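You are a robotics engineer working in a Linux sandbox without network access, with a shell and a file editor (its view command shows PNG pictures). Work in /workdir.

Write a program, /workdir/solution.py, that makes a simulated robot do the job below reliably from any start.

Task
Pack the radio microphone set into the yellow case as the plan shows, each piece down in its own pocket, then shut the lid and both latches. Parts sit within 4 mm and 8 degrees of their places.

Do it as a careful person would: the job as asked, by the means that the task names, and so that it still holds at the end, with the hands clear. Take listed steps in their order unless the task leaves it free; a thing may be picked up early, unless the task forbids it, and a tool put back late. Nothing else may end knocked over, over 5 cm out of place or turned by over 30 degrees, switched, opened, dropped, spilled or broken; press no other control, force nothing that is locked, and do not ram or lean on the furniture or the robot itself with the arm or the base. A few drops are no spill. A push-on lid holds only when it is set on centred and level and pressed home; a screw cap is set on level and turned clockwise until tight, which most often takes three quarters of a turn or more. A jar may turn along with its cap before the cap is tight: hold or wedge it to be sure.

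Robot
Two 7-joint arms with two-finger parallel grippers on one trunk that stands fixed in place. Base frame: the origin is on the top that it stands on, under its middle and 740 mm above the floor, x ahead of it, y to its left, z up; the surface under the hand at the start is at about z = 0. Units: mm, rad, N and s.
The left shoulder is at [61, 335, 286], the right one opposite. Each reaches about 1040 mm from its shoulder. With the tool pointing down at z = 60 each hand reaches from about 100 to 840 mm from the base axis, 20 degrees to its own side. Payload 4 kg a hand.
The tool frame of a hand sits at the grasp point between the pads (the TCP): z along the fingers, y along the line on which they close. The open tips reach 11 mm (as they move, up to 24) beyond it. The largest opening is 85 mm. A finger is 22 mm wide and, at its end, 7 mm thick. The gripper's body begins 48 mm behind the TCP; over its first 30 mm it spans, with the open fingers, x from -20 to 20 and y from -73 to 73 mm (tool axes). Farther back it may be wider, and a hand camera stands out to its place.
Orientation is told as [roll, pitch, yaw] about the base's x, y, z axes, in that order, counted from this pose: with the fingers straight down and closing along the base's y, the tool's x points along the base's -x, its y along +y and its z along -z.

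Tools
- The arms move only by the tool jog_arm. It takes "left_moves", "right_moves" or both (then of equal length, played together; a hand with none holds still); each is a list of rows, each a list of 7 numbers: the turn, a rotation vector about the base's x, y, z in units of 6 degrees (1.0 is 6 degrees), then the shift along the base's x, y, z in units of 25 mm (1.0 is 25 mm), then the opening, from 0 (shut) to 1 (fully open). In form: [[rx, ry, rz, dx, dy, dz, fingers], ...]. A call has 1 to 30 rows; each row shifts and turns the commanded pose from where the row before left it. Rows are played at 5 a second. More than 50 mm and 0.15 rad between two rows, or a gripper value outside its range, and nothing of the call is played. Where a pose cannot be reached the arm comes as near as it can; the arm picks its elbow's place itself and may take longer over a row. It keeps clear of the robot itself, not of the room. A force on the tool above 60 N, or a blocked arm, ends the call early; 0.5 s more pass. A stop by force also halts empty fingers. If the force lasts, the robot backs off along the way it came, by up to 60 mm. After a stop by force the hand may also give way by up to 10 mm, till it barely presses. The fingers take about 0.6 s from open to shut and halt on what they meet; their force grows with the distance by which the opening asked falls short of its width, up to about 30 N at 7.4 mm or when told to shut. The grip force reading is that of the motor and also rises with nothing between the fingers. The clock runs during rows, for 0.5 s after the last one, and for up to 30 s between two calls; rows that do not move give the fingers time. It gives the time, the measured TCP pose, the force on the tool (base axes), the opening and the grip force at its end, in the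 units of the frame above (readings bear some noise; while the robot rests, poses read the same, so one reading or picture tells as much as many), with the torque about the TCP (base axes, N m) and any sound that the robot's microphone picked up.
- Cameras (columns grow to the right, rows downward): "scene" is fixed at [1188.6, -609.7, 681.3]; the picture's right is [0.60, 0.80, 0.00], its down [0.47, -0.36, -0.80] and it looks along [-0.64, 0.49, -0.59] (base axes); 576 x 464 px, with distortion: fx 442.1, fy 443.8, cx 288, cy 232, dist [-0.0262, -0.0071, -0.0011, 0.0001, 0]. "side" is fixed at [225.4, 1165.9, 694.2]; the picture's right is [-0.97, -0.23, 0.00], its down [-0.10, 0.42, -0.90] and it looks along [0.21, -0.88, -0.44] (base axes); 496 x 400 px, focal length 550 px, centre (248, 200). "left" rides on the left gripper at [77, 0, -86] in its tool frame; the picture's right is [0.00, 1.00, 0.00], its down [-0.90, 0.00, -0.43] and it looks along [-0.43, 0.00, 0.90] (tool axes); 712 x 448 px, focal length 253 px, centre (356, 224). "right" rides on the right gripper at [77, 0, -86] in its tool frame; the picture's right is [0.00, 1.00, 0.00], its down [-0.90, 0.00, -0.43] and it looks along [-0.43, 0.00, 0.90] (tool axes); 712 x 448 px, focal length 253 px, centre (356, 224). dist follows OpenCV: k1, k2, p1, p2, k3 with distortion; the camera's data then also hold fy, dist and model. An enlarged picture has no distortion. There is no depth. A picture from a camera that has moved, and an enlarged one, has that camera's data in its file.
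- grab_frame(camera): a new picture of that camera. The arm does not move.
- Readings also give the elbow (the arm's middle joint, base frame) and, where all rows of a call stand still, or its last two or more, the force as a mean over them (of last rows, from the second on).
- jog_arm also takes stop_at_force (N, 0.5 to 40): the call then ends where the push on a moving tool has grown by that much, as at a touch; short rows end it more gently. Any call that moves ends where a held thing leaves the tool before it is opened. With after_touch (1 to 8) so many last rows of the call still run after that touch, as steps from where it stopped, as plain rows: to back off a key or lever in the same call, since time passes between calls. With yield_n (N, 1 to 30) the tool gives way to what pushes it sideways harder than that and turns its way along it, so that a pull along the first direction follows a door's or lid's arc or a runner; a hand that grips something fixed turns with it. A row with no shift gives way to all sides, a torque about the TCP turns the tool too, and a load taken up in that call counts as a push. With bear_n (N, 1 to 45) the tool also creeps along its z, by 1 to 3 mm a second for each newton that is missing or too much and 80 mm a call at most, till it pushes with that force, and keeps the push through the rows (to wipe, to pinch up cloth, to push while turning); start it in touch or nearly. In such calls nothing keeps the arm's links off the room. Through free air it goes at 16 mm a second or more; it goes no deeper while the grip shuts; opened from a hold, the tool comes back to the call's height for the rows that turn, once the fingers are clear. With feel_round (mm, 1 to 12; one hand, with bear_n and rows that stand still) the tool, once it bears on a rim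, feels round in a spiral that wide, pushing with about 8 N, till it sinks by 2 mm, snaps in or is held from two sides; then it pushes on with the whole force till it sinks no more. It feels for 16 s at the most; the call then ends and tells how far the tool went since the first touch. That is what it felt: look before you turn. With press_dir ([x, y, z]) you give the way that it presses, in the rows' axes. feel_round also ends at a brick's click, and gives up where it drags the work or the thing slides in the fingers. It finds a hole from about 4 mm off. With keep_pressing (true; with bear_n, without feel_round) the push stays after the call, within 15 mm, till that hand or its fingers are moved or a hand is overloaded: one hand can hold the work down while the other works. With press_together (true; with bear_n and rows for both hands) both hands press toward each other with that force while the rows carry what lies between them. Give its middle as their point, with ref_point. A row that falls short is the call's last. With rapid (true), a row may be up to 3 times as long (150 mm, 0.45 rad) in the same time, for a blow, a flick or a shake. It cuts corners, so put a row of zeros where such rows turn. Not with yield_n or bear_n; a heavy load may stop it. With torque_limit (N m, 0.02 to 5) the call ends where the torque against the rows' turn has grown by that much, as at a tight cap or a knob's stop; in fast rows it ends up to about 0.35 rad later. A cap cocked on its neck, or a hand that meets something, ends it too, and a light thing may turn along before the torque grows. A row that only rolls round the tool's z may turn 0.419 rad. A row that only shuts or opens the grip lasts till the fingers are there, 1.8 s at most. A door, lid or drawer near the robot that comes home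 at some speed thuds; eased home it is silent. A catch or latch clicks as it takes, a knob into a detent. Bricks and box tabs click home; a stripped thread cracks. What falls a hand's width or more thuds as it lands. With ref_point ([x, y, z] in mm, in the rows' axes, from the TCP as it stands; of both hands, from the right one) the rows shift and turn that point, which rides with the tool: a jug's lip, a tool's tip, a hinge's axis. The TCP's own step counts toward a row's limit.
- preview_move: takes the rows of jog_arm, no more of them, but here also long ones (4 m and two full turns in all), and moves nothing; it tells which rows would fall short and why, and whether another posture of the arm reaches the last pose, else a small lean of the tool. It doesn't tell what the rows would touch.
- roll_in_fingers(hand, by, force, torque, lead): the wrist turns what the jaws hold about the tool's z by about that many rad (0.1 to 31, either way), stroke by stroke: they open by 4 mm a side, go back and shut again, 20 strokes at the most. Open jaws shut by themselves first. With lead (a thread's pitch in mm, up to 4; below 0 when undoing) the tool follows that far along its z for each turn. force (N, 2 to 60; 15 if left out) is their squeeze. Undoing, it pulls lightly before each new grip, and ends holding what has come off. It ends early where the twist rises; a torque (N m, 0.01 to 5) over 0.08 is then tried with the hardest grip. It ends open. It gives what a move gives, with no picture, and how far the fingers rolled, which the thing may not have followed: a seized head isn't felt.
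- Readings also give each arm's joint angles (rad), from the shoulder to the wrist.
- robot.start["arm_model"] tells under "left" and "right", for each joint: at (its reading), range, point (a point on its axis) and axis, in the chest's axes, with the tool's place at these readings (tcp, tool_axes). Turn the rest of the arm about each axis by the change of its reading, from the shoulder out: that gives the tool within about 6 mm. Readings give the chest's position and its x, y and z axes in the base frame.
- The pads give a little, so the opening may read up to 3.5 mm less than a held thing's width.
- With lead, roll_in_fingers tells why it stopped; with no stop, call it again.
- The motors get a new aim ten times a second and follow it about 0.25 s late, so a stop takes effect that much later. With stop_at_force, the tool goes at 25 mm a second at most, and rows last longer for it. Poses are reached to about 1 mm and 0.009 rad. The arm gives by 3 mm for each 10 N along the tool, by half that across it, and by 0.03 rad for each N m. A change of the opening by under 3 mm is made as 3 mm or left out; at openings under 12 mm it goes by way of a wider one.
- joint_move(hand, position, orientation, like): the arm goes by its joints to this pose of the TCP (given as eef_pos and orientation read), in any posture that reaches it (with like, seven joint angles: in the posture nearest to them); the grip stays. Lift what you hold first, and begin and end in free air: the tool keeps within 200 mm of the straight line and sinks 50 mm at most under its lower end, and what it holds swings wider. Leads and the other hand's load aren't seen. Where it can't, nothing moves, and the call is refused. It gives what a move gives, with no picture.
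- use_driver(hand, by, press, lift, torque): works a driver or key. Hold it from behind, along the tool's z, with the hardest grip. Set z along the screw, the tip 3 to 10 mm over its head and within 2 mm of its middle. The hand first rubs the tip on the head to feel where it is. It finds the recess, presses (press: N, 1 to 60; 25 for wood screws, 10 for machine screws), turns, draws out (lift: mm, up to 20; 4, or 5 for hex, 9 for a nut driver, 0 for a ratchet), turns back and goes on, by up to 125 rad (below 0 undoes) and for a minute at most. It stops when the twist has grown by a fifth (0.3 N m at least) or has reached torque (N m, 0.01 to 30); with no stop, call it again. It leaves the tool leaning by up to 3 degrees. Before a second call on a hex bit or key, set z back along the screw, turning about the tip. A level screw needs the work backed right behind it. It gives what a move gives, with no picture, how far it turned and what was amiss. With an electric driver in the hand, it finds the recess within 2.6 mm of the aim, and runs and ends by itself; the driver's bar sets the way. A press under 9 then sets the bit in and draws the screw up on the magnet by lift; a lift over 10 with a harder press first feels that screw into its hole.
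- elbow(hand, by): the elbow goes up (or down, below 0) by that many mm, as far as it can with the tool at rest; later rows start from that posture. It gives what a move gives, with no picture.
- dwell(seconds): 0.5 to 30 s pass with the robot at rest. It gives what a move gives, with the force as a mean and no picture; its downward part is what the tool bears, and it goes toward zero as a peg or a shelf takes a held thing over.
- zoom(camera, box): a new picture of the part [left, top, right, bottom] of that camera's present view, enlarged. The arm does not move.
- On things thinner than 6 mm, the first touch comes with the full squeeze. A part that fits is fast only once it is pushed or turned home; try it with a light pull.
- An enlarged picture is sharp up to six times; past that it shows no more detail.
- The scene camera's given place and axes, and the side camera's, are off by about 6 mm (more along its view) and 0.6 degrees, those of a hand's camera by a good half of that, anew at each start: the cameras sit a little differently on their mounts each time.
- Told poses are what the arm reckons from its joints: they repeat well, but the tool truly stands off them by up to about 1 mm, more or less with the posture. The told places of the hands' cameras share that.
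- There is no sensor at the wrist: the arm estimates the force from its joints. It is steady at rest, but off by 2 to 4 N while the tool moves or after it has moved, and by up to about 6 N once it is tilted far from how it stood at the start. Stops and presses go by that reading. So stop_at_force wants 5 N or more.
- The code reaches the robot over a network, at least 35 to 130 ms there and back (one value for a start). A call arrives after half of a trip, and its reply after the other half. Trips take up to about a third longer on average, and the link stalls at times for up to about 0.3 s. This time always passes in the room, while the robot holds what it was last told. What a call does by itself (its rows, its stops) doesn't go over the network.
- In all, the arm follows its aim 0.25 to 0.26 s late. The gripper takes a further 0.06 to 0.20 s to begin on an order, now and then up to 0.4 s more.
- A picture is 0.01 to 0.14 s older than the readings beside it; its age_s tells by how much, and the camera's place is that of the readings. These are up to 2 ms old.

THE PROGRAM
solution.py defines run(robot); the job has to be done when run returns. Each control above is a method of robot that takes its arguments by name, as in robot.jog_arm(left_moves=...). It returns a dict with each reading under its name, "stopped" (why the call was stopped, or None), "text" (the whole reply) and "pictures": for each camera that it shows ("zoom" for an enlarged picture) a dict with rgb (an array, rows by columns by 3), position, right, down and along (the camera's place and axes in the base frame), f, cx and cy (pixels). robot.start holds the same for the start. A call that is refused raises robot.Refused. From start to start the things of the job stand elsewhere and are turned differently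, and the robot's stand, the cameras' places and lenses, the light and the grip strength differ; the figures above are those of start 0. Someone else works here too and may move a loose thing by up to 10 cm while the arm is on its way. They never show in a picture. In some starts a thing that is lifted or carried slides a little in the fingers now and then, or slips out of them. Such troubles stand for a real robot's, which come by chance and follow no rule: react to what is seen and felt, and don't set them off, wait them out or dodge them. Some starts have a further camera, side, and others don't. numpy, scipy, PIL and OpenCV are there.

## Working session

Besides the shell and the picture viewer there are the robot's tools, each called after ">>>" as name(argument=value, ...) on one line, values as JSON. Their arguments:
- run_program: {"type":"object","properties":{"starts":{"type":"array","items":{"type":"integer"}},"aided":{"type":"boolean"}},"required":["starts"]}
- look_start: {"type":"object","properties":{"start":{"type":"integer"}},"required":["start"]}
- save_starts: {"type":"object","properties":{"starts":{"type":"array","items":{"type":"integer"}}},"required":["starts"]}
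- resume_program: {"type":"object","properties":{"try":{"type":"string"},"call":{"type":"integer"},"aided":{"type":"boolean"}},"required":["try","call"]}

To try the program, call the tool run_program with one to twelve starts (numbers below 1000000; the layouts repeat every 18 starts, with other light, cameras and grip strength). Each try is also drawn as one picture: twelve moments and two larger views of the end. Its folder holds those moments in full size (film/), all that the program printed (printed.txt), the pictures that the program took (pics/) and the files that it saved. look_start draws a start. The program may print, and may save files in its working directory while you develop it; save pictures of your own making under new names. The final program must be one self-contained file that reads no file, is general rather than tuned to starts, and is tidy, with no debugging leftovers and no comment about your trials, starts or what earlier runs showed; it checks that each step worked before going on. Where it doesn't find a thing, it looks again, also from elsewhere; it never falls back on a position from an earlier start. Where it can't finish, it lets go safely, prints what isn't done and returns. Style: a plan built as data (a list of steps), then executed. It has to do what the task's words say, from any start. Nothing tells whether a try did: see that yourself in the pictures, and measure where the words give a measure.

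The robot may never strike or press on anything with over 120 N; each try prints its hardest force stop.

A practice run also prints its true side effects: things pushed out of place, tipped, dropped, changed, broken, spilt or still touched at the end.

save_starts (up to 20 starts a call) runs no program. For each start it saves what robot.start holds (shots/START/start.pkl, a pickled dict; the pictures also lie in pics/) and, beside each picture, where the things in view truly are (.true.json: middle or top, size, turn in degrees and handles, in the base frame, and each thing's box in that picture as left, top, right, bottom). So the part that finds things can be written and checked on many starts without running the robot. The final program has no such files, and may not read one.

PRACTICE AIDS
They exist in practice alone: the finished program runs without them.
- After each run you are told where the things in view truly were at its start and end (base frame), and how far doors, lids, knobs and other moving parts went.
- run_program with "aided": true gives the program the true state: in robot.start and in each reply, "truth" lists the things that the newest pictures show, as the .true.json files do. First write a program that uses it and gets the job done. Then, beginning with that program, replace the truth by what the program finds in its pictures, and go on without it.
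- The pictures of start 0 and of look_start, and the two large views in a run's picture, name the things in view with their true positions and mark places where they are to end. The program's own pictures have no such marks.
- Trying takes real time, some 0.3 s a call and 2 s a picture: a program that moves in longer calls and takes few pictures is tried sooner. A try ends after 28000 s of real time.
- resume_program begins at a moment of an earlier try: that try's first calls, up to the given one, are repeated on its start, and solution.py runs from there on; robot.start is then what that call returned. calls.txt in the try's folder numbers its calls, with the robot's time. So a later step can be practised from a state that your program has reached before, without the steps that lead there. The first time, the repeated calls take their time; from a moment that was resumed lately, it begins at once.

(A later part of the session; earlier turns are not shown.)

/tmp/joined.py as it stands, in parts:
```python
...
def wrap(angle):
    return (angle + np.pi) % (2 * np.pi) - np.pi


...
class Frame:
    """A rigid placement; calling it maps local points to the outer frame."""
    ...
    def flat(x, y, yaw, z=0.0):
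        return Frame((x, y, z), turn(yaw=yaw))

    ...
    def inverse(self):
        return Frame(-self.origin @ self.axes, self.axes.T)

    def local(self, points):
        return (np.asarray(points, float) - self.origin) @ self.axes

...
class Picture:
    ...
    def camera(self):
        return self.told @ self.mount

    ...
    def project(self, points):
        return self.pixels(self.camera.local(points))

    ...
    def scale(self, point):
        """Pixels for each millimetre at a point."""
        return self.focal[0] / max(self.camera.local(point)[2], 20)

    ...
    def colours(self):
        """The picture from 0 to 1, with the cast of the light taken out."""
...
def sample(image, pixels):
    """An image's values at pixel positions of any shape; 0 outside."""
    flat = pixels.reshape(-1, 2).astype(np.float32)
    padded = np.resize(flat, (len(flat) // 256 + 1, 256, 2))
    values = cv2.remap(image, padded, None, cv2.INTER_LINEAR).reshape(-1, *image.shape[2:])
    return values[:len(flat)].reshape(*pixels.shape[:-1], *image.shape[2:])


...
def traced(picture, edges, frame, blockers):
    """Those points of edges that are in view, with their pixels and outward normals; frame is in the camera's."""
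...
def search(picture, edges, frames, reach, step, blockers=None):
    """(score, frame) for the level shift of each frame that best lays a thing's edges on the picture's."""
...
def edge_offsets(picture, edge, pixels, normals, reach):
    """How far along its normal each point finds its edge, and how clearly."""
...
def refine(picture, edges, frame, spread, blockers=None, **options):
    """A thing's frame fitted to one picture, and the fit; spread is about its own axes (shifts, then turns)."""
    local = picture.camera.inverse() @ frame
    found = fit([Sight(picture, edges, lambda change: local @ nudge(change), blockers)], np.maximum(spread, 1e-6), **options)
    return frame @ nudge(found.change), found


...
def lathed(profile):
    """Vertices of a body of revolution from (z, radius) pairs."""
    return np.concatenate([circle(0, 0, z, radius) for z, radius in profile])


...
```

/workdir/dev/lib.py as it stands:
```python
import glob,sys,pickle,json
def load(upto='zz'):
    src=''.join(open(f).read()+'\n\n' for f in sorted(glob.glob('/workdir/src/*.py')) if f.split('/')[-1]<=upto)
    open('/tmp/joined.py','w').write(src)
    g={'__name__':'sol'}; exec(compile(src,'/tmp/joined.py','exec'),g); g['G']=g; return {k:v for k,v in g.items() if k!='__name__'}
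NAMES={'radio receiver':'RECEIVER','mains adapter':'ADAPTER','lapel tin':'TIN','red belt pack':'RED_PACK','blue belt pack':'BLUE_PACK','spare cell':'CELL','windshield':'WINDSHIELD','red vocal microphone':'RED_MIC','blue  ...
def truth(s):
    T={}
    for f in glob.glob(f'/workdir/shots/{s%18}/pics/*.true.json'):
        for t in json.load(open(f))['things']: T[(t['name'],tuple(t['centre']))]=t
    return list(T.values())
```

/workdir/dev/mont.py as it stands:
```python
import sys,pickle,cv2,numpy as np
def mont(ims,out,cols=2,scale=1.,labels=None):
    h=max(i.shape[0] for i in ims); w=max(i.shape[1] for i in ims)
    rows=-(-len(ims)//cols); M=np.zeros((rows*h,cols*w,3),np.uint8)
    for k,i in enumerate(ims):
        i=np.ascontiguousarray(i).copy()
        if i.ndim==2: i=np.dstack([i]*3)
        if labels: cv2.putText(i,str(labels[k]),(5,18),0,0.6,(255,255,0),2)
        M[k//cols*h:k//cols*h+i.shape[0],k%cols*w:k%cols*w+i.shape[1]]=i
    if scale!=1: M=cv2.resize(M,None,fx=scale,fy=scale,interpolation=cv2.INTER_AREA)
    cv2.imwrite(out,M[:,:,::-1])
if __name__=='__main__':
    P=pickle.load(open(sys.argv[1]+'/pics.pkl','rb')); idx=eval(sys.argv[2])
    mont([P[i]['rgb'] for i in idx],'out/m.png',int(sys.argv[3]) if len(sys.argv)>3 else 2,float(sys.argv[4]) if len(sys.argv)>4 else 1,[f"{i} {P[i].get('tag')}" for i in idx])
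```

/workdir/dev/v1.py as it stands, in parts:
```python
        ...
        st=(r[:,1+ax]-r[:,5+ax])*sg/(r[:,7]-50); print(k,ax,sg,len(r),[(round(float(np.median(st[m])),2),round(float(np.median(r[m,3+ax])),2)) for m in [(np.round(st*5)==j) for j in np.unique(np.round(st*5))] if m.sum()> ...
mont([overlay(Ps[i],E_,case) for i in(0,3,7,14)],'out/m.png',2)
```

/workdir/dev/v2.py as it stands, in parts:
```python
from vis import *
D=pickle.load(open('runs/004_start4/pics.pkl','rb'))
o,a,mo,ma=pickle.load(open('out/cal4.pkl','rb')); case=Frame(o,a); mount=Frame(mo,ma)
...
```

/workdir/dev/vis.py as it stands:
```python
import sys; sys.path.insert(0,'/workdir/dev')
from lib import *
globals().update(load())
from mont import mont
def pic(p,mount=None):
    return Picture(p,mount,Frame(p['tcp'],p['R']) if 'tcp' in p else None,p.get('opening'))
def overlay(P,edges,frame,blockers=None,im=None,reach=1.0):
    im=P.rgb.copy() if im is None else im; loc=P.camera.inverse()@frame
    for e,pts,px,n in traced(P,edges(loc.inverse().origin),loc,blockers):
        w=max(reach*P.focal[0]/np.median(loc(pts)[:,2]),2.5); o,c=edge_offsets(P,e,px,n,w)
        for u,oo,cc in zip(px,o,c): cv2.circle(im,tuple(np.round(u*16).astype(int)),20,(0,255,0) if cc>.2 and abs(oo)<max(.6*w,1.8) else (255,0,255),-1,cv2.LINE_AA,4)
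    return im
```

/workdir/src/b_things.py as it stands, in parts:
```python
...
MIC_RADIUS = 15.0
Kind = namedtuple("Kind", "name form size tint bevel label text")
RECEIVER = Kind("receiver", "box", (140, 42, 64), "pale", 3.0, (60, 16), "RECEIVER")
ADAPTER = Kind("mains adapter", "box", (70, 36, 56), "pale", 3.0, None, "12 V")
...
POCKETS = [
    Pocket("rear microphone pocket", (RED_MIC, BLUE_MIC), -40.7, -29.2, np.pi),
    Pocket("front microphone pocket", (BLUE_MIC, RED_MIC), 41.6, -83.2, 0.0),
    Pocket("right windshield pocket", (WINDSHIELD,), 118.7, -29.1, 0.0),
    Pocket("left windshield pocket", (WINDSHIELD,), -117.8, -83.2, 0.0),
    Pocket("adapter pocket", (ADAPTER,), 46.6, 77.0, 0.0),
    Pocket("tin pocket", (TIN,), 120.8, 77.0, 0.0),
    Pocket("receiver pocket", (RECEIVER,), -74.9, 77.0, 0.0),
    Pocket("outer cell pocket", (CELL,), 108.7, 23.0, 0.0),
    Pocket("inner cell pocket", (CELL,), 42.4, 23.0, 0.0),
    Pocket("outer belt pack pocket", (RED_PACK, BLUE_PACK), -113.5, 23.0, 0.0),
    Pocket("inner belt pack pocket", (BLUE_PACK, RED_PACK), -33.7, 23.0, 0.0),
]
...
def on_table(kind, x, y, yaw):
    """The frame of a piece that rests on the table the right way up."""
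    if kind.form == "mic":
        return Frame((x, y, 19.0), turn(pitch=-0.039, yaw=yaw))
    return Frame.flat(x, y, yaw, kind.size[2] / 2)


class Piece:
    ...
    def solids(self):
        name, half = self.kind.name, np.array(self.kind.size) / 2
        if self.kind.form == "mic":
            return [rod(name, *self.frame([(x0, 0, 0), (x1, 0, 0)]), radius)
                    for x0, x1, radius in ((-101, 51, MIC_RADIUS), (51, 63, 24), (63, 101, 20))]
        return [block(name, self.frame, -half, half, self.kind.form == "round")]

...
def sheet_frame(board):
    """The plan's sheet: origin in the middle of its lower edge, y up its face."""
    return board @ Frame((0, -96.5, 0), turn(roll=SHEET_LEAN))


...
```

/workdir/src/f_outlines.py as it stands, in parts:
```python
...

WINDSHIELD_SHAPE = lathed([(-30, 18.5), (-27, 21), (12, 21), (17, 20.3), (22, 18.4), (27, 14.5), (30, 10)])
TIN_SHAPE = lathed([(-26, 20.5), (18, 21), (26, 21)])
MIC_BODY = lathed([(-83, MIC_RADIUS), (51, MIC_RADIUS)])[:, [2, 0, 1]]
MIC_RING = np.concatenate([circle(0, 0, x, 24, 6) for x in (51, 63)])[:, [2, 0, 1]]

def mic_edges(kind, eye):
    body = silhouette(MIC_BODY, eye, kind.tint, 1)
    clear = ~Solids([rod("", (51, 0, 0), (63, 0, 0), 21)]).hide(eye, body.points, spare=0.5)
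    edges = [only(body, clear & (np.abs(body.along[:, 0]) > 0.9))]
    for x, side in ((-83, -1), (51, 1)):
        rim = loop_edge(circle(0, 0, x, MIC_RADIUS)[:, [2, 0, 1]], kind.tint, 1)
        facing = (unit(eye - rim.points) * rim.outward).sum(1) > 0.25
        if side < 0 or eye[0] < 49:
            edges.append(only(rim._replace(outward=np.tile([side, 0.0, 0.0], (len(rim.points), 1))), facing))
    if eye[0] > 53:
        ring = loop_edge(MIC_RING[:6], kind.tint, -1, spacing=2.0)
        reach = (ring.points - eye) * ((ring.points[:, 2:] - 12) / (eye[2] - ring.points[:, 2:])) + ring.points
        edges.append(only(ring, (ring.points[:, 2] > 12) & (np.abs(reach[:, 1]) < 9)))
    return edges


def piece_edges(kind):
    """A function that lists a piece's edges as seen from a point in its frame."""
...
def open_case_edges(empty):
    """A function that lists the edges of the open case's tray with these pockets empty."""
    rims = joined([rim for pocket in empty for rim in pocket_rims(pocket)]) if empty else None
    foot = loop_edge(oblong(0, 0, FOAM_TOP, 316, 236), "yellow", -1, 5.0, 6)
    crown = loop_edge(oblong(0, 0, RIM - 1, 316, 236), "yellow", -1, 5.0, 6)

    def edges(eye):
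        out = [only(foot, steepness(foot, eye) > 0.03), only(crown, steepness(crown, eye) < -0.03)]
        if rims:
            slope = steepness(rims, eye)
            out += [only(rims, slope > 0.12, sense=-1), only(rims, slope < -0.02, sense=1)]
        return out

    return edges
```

```bash
cd /workdir && python - <<'EOF'
import re
s=open('src/b_things.py').read()
for a,b in [("-40.7, -29.2","-41.1, -30.2"),("41.6, -83.2","41.1, -84.2"),("118.7, -29.1","118.2, -30.2"),("-117.8, -83.2","-118.2, -84.2"),("46.6, 77.0","46.1, 76.0"),("120.8, 77.0","120.3, 76.0"),("-74.9, 77.0","-75.2, 76.0"),("108.7, 23.0","108.3, 22.0"),("42.4, 23.0","42.1, 22.0"),("-113.5, 23.0","-112.2, 22.0"),("-33.7, 23.0","-34.1, 22.0")]:
    assert a in s; s=s.replace(a,b)
open('src/b_things.py','w').write(s)
s=open('src/f_outlines.py').read()
s=s.replace("FOAM_TOP, 316, 236","FOAM_TOP, 314.6, 234.8").replace("RIM - 1, 316, 236","RIM - 1, 317, 236.5")
open('src/f_outlines.py','w').write(s)
EOF
cat > dev/v3.py <<'EOF'
from vis import *
o,a,mo,ma=pickle.load(open('out/cal4.pkl','rb')); mount=Frame(mo,ma)
D=pickle.load(open('runs/006_start4/pics.pkl','rb')); T=truth(4)
N=dict(mic='vocal microphone',pack='red belt pack',tin='lapel tin',cell='spare cell',foam='windshield',ada='mains adapter',rec='radio receiver')
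ims=[];lab=[]
for i,d in enumerate(D):
    if d['tag'] not in N: continue
    P=pic(d,mount)
    c=[t for t in T if N[d['tag']] in t['name']]; t=min(c,key=lambda t:np.linalg.norm(P.project(t['centre'])-P.centre))
    k=G[NAMES[t['name']]]; f0=on_table(k,*t['centre'][:2],np.radians(t['yaw'])); E=piece_edges(k)
    t0=time.time()
    yaws=[0] if k.form=='round' and not k.label else np.arange(0,360 if k.form=='mic' else 180,10)
    r=search(P,E,[on_table(k,t['centre'][0]+7,t['centre'][1]-5,np.radians(y)) for y in yaws],15,3); t1=time.time()
    f,ft=refine(P,E,r[0][1],[4,4,0,0,0,.15]); t2=time.time()
    print(i,d['tag'],'score %.2f 2nd %.2f'%(r[0][0],r[min(4,len(r)-1)][0]),'d',(f.origin-f0.origin).round(1),'yaw %.1f'%np.degrees(wrap(2*(f.yaw-f0.yaw))/2),'sup %.2f'%ft.support,ft.count,'t %.2f %.2f'%(t1-t0,t2-t1))
    ims.append(overlay(P,E,f)); lab.append(i)
for j in range(0,len(ims),12): mont(ims[j:j+12],f'out/m{j//12}.png',3,0.7,lab[j:j+12])
EOF
python dev/v3.py
```

```text
0 mic score 0.89 2nd 0.32 d [ 1.  -2.9 -0. ] yaw -0.3 sup 0.85 117 t 0.15 0.02
1 pack score 0.83 2nd 0.42 d [-0.2 -1.1 -0. ] yaw -1.9 sup 0.91 117 t 0.05 0.01
2 foam score 0.76 2nd 0.76 d [-0.8 -0.8 -0. ] yaw 49.3 sup 0.97 31 t 0.04 0.01
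3 cell score 0.72 2nd 0.69 d [-3.9 -4.8  0. ] yaw 24.1 sup 0.52 21 t 0.05 0.01
4 tin score 0.85 2nd 0.77 d [ 0.5  0.1 -0. ] yaw -0.2 sup 0.80 105 t 0.10 0.02
5 mic score 0.92 2nd 0.55 d [ 2.2 -0.9  0. ] yaw -0.7 sup 0.86 118 t 0.14 0.02
6 pack score 0.87 2nd 0.40 d [-0.4 -0.7 -0. ] yaw -0.3 sup 0.96 82 t 0.05 0.01
7 foam score 0.89 2nd 0.89 d [-0.2 -0.5 -0. ] yaw 52.3 sup 0.73 74 t 0.04 0.01
8 cell score 0.53 2nd 0.49 d [-11.8   2.2   0. ] yaw 69.7 sup 0.44 62 t 0.05 0.01
9 tin score 0.60 2nd 0.60 d [3.2 3.8 0. ] yaw 34.0 sup 0.48 84 t 0.07 0.02
10 ada score 0.78 2nd 0.56 d [-5.  -3.9 -0. ] yaw -1.2 sup 0.85 67 t 0.03 0.01
11 ada score 0.63 2nd 0.42 d [ 0.4 -0.7 -0. ] yaw -0.2 sup 0.93 94 t 0.04 0.01
12 pack score 0.91 2nd 0.45 d [-0.7 -1.3 -0. ] yaw -1.4 sup 0.95 116 t 0.06 0.01
13 foam score 0.88 2nd 0.88 d [-0.8 -0.6 -0. ] yaw 54.6 sup 0.86 70 t 0.04 0.01
14 cell score 0.76 2nd 0.44 d [-0.1 -1.1 -0. ] yaw 2.3 sup 0.76 86 t 0.06 0.01
15 tin score 0.84 2nd 0.79 d [ 0.2  0.  -0. ] yaw -0.3 sup 0.95 105 t 0.09 0.02
16 mic score 0.89 2nd 0.31 d [ 0.8 -2.1  0. ] yaw -0.5 sup 0.83 118 t 0.14 0.02
17 pack score 0.89 2nd 0.35 d [-0.2 -0.1 -0. ] yaw -0.2 sup 0.98 116 t 0.07 0.01
18 foam score 0.88 2nd 0.88 d [-0.8 -0.5 -0. ] yaw 61.2 sup 0.79 70 t 0.04 0.01
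19 ada score 0.68 2nd 0.54 d [-5.  -4.4 -0. ] yaw -0.4 sup 0.72 47 t 0.04 0.01
20 foam score 0.87 2nd 0.87 d [-0.8 -0.8 -0. ] yaw 42.8 sup 0.76 70 t 0.04 0.01
21 cell score 0.77 2nd 0.48 d [-0.5 -1.6 -0. ] yaw -0.9 sup 0.79 85 t 0.06 0.01
22 rec score 0.39 2nd 0.33 d [-1.   0.7 -0. ] yaw -0.4 sup 0.75 223 t 0.09 0.02
23 mic score 0.49 2nd 0.24 d [-1.6  0.8 -0.1] yaw -0.0 sup 0.86 116 t 0.14 0.02
24 rec score 0.40 2nd 0.33 d [-1.   0.7 -0. ] yaw -0.3 sup 0.75 223 t 0.09 0.02
25 rec score 0.39 2nd 0.33 d [-1.1  0.6 -0. ] yaw -0.4 sup 0.74 223 t 0.09 0.02
```

View /workdir/out/m0.png

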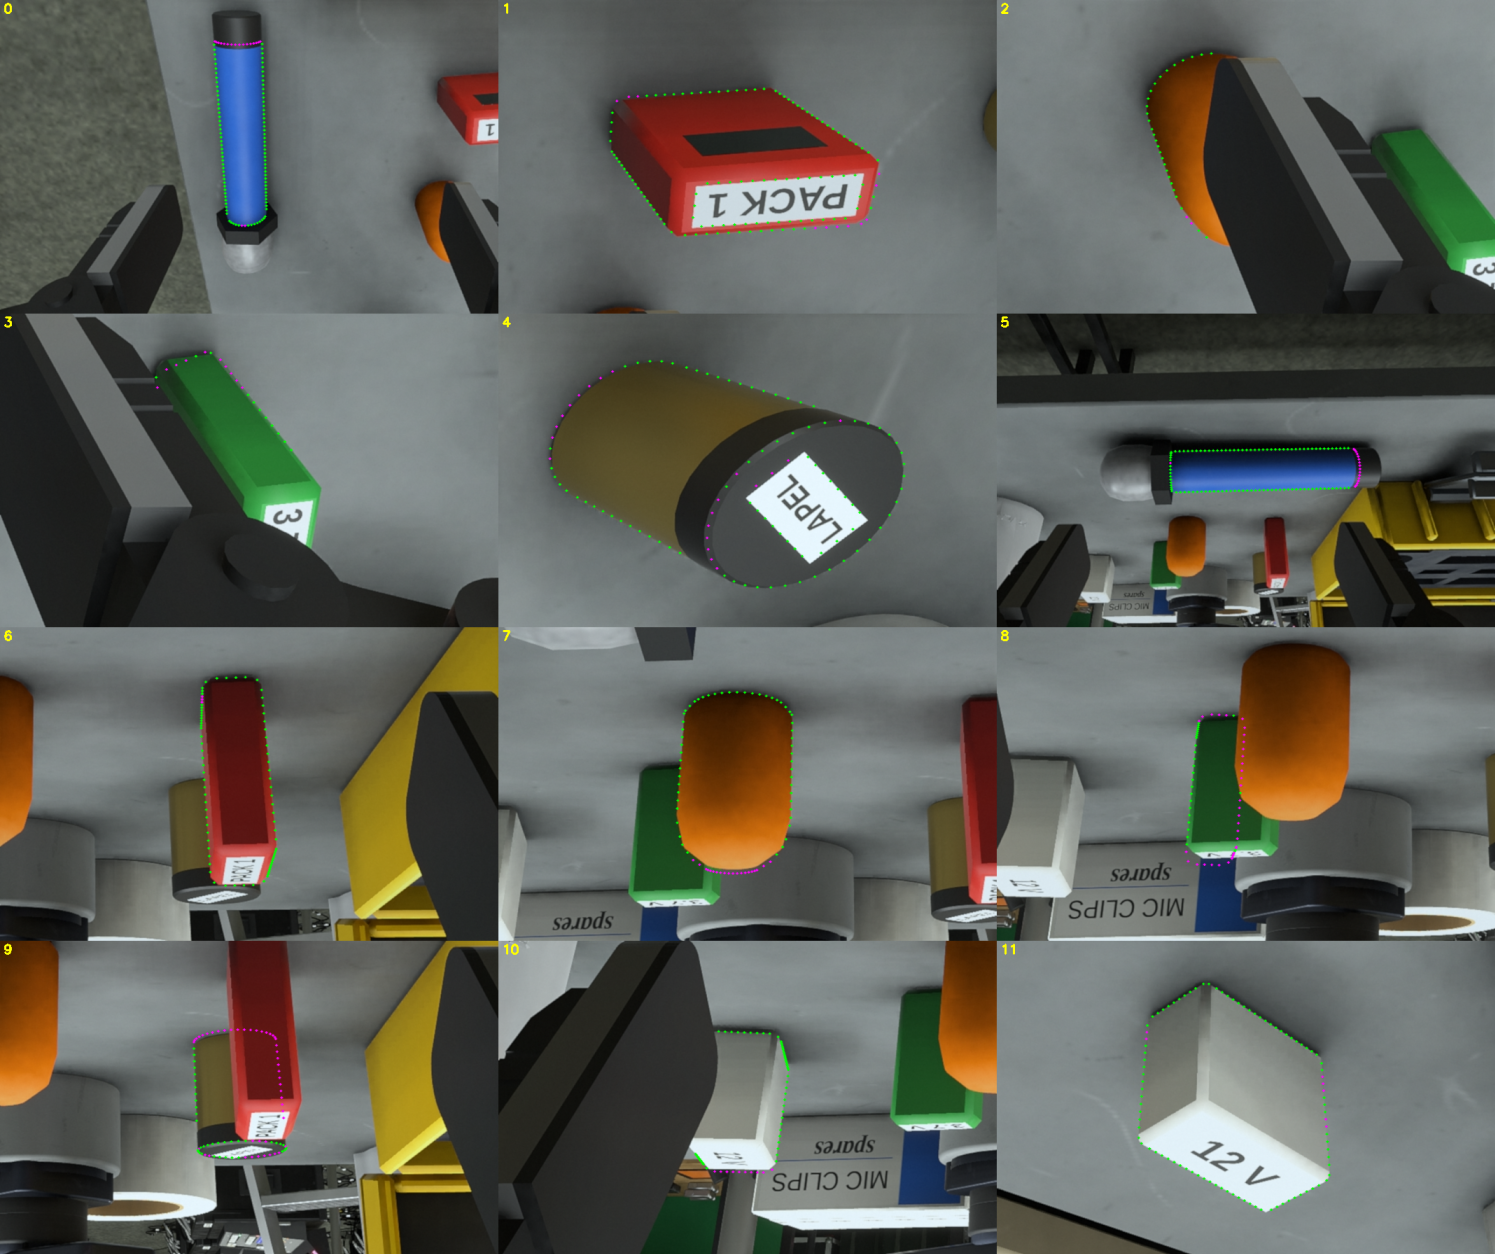

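View /workdir/out/m1.png

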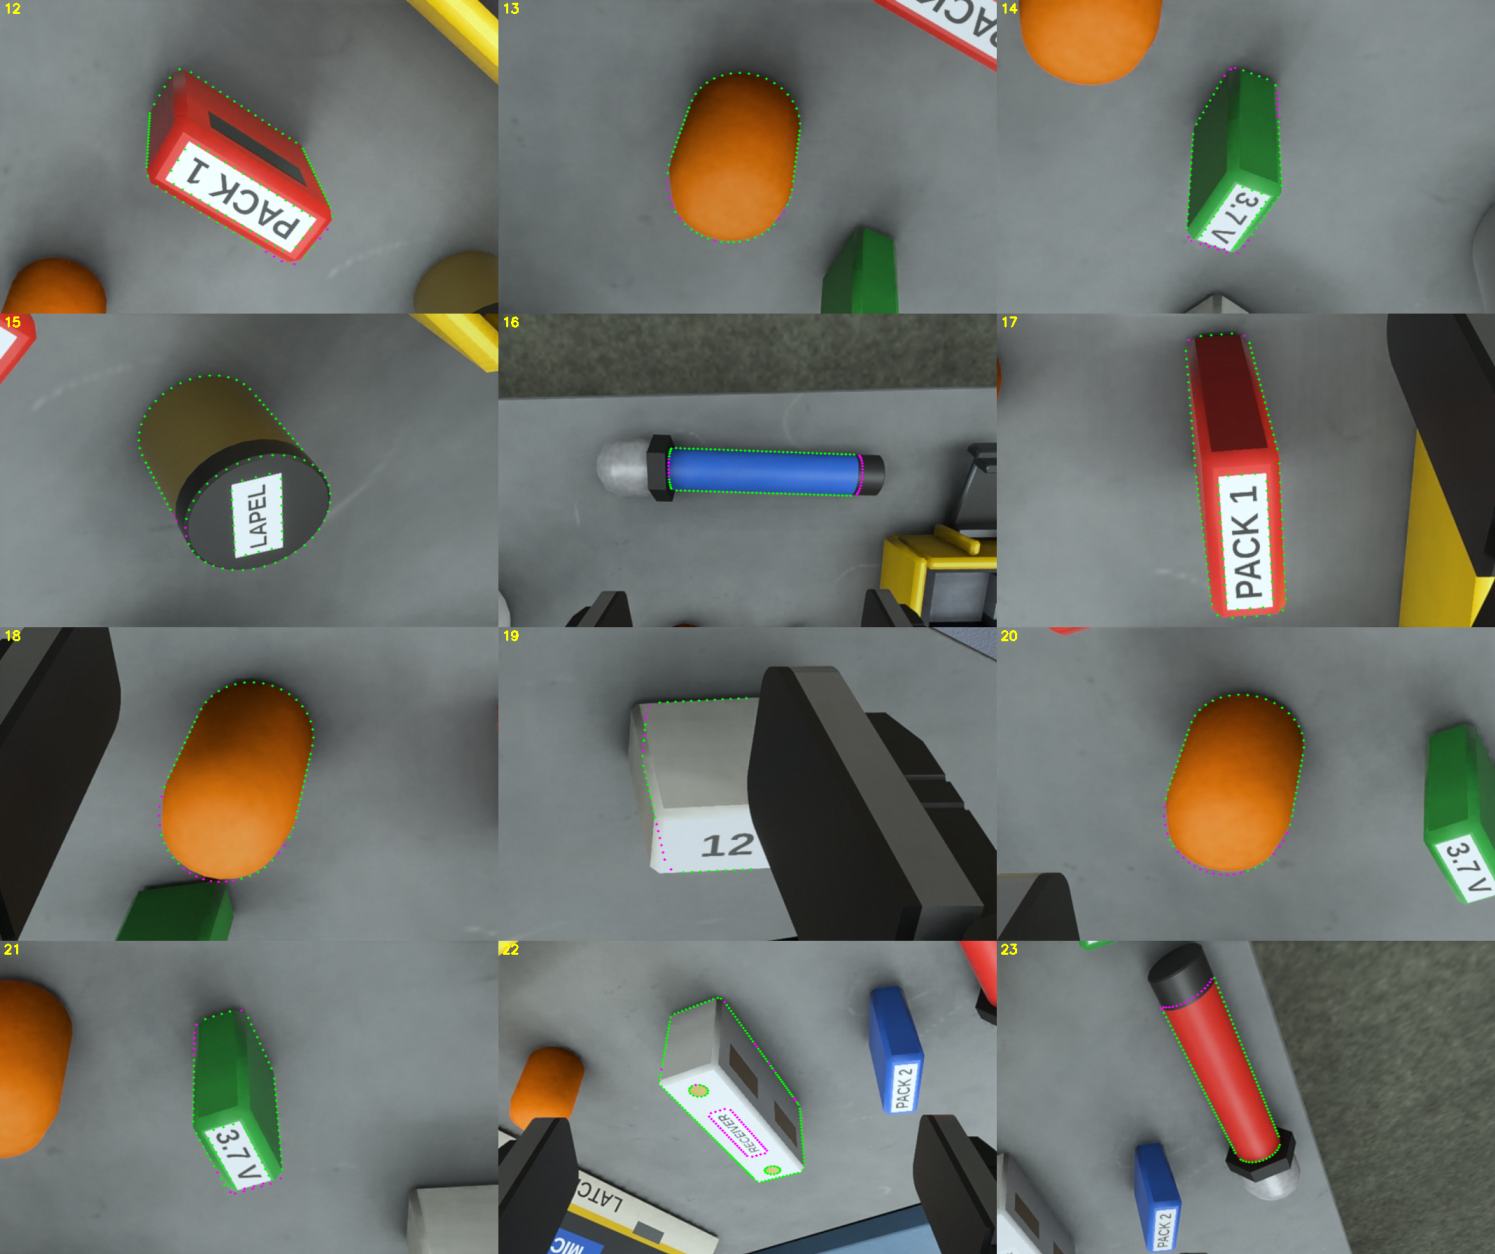

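```bash
cd /workdir && cat > dev/v4.py <<'EOF'
from vis import *
from scipy.optimize import least_squares
o,a,mo,ma=pickle.load(open('out/cal4.pkl','rb')); mount=Frame(mo,ma)
D=pickle.load(open('runs/006_start4/pics.pkl','rb')); T=truth(4)
f=on_table(WINDSHIELD,175.3,163.4,0); E=piece_edges(WINDSHIELD); Ps=[pic(D[i],mount) for i in(2,7,13,18,20)]
obs=[]
for P in Ps:
    loc=P.camera.inverse()@f
    for e,pts,px,n in traced(P,E(loc.inverse().origin),loc,None):
        o,c=edge_offsets(P,e,px,n,2.5*P.scale(f.origin)); m=c>.4; obs.append((P,(px+o[:,None]*n)[m]))
def prof(v): return [(-30,v[2]),(v[3],v[4]),(v[5],v[4]),(v[6],v[7]),(v[8],v[9])]
def res(v):
    out=[]
    for P,px in obs:
        h=cv2.convexHull(P.project(f(lathed(prof(v)))+[v[0],v[1],0]).astype(np.float32))
        out+=[cv2.pointPolygonTest(h,(float(a),float(b)),True)/P.scale(f.origin) for a,b in px]
    return np.array(out)
r=least_squares(res,[0.1,0.1,18.5,-27,21,14,24,17,30,10],diff_step=.02,loss='soft_l1',f_scale=.2); print(r.x.round(1),np.std(r.fun))
# mic
t=[t for t in T if 'blue vocal' in t['name']][0]; print(t); f=on_table(BLUE_MIC,*t['centre'][:2],np.radians(t['yaw']))
for i in(0,5,16,23):
    if i==23: t=[t for t in T if 'red vocal' in t['name']][0]; f=on_table(RED_MIC,*t['centre'][:2],np.radians(t['yaw']))
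    P=pic(D[i],mount); xs=np.arange(-110,110,.1); v=sample(P.colours(),P.project(f(np.c_[xs,0*xs,0*xs+15])))
    g=np.linalg.norm(np.gradient(v,axis=0),axis=1); pk=[round(xs[j],1) for j in range(20,len(g)-20) if g[j]==g[j-20:j+20].max() and g[j]>.004]
    print(i,pk,f.local(P.camera.origin).round())
EOF
python dev/v4.py
```

```text
[ -0.1  -0.1  18.9 -27.1  20.9  11.1  21.8  18.   28.3  10.6] 0.14876389420466965
{'name': 'blue vocal microphone', 'centre': [323.0, 233.0, 19.0], 'size': [202.0, 48.0, 42.0], 'yaw': 132.0, 'tilt': 2, 'foot_top_z': [-6.0, 43.0], 'box': [377, 77, 494, 181]}
0 [np.float64(-105.6), np.float64(-101.1), np.float64(-83.1), np.float64(48.6), np.float64(53.5), np.float64(53.6), np.float64(65.6), np.float64(77.6), np.float64(94.5)] [-135.   52.  245.]
5 [np.float64(-100.9), np.float64(-82.6), np.float64(48.9), np.float64(63.3), np.float64(89.8), np.float64(94.2)] [  25. -237.  128.]
16 [np.float64(-101.4), np.float64(-81.9), np.float64(48.8), np.float64(63.3), np.float64(87.3), np.float64(90.4), np.float64(96.3), np.float64(96.4)] [ -1. -22. 252.]
23 [np.float64(-100.5), np.float64(-82.1), np.float64(49.0), np.float64(55.7), np.float64(68.0), np.float64(90.8), np.float64(95.6)] [-197.  -13.  245.]
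```

```bash
cd /workdir && python - <<'EOF'
s=open('src/f_outlines.py').read()
s=s.replace("[(-30, 18.5), (-27, 21), (12, 21), (17, 20.3), (22, 18.4), (27, 14.5), (30, 10)]","[(-30, 18.9), (-27, 21), (11, 21), (21.8, 18), (28.3, 10.6), (30, 0.5)]")
s=s.replace("(-83, MIC_RADIUS), (51, MIC_RADIUS)","(-82.3, MIC_RADIUS), (49, MIC_RADIUS)").replace("for x in (51, 63)","for x in (49, 61)").replace('(51, 0, 0), (63, 0, 0)','(49, 0, 0), (61, 0, 0)').replace("((-83, -1), (51, 1))","((-82.3, -1), (49, 1))").replace("eye[0] < 49","eye[0] < 47").replace("eye[0] > 53","eye[0] > 51")
open('src/f_outlines.py','w').write(s)
s=open('src/b_things.py').read()
s=s.replace('"pale", 3.0, (60, 16), "RECEIVER"','"pale", 3.0, None, "RECEIVER"').replace("((-101, 51, MIC_RADIUS), (51, 63, 24), (63, 101, 20))","((-101, 49, MIC_RADIUS), (49, 61, 24), (61, 101, 20))")
open('src/b_things.py','w').write(s)
EOF
cat > dev/v5.py <<'EOF'
from vis import *
o,a,mo,ma=pickle.load(open('out/cal4.pkl','rb')); mount=Frame(mo,ma)
D=pickle.load(open('runs/004_start4/pics.pkl','rb')); T=truth(4)
t=[t for t in T if 'plan' in t['name']][0]; print(t); sh=sheet_frame(Frame.flat(*t['centre'][:2],np.radians(t['yaw'])))
ims=[]
for i in(16,17,18):
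    P=pic(D[i],mount if D[i]['cam']=='left' else None); print(D[i]['cam'],D[i]['f'],sh.local(P.camera.origin).round())
    x,y=np.meshgrid(np.arange(-240,240,.5),np.arange(330,-20,-.5))
    im=sample(P.rgb,P.project(sh(np.dstack([x,y,0*x])))).copy()
    for g in range(-200,201,50): cv2.line(im,(2*(g+240),0),(2*(g+240),12),(255,0,255),1); cv2.putText(im,str(g),(2*(g+240)-10,28),0,.4,(255,0,255))
    for g in range(0,301,50): cv2.line(im,(0,2*(330-g)),(12,2*(330-g)),(255,0,255),1); cv2.putText(im,str(g),(14,2*(330-g)+4),0,.4,(255,0,255))
    ims.append(im)
mont(ims+[D[16]['rgb']],'out/m.png',2,.8)
EOF
python dev/v5.py
```

```text
{'name': 'packing plan', 'centre': [442.0, -584.0, 133.0], 'size': [420.0, 193.0, 265.0], 'yaw': 137.0, 'tilt': 0, 'foot_top_z': [0.0, 265.0], 'box': [0, 208, 44, 298]}
left 252.8 [358. 100. 508.]
left 1011.1 [358. 100. 508.]
left 1011.1 [358. 100. 508.]
```

View /workdir/out/m.png

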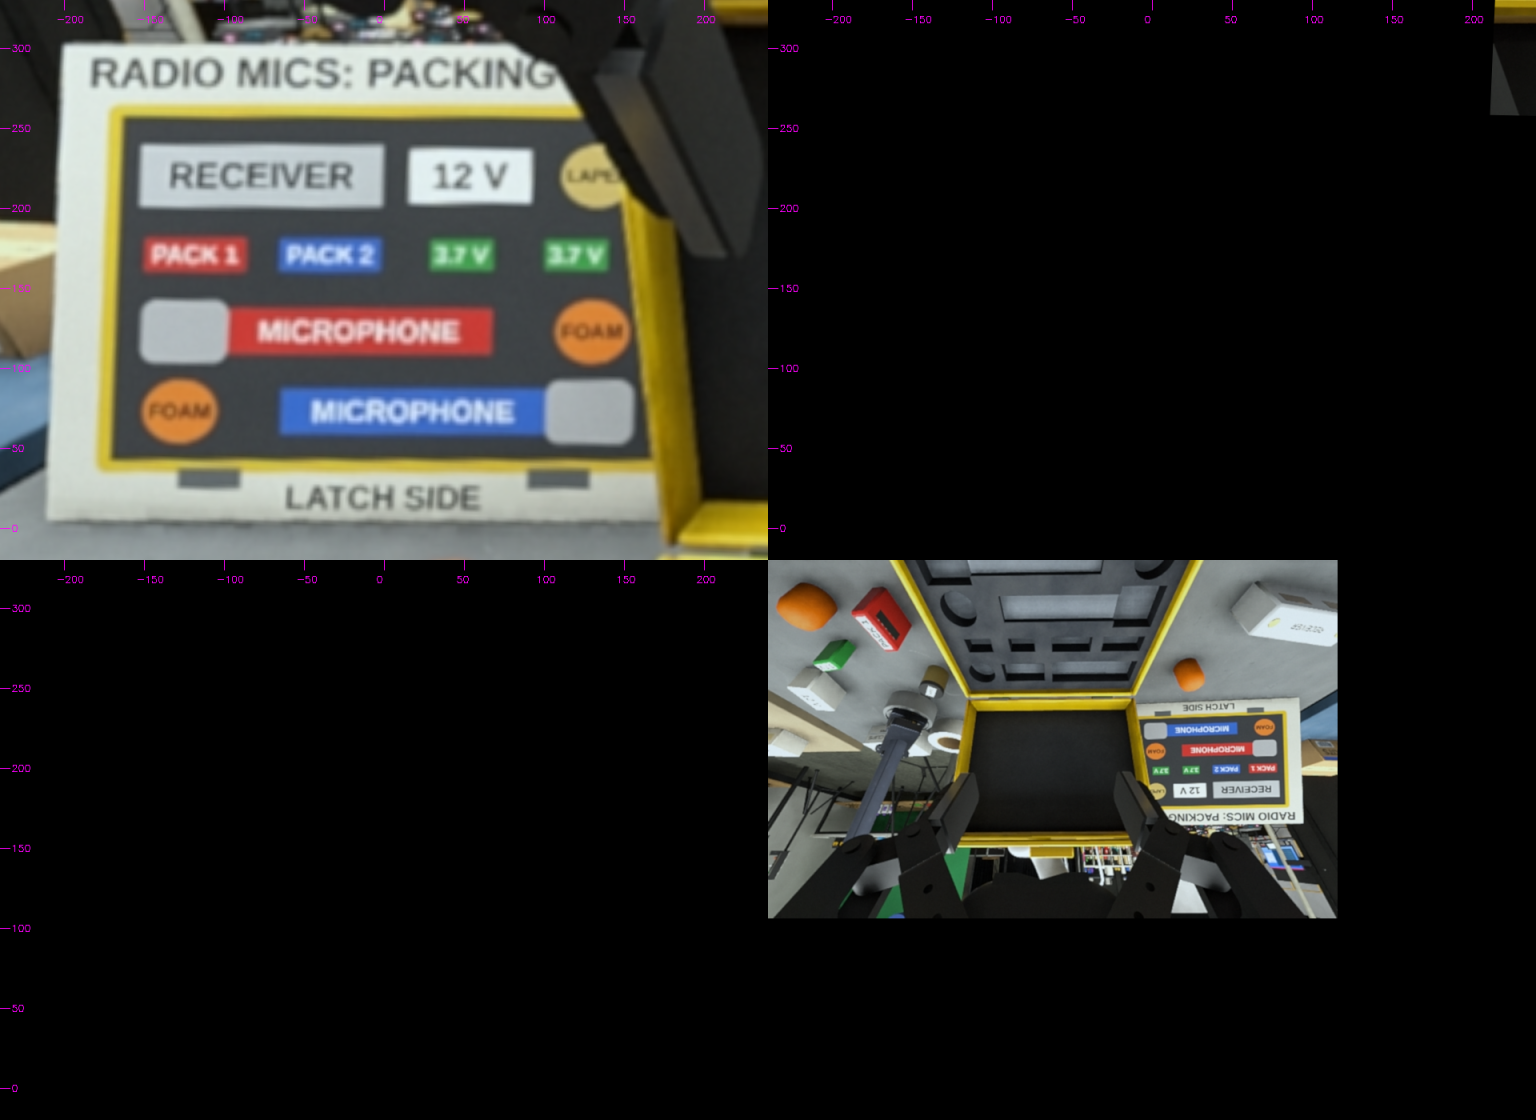

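```bash
cd /workdir && python - <<'EOF'
import sys; sys.path.insert(0,'dev')
from mont import mont
import pickle
ims=[pickle.load(open(f'shots/{s}/start.pkl','rb'))['pictures']['right']['rgb'] for s in range(18)]
mont(ims,'out/m.png',4,.55,list(range(18)))
EOF
```

```text
(no output)
```

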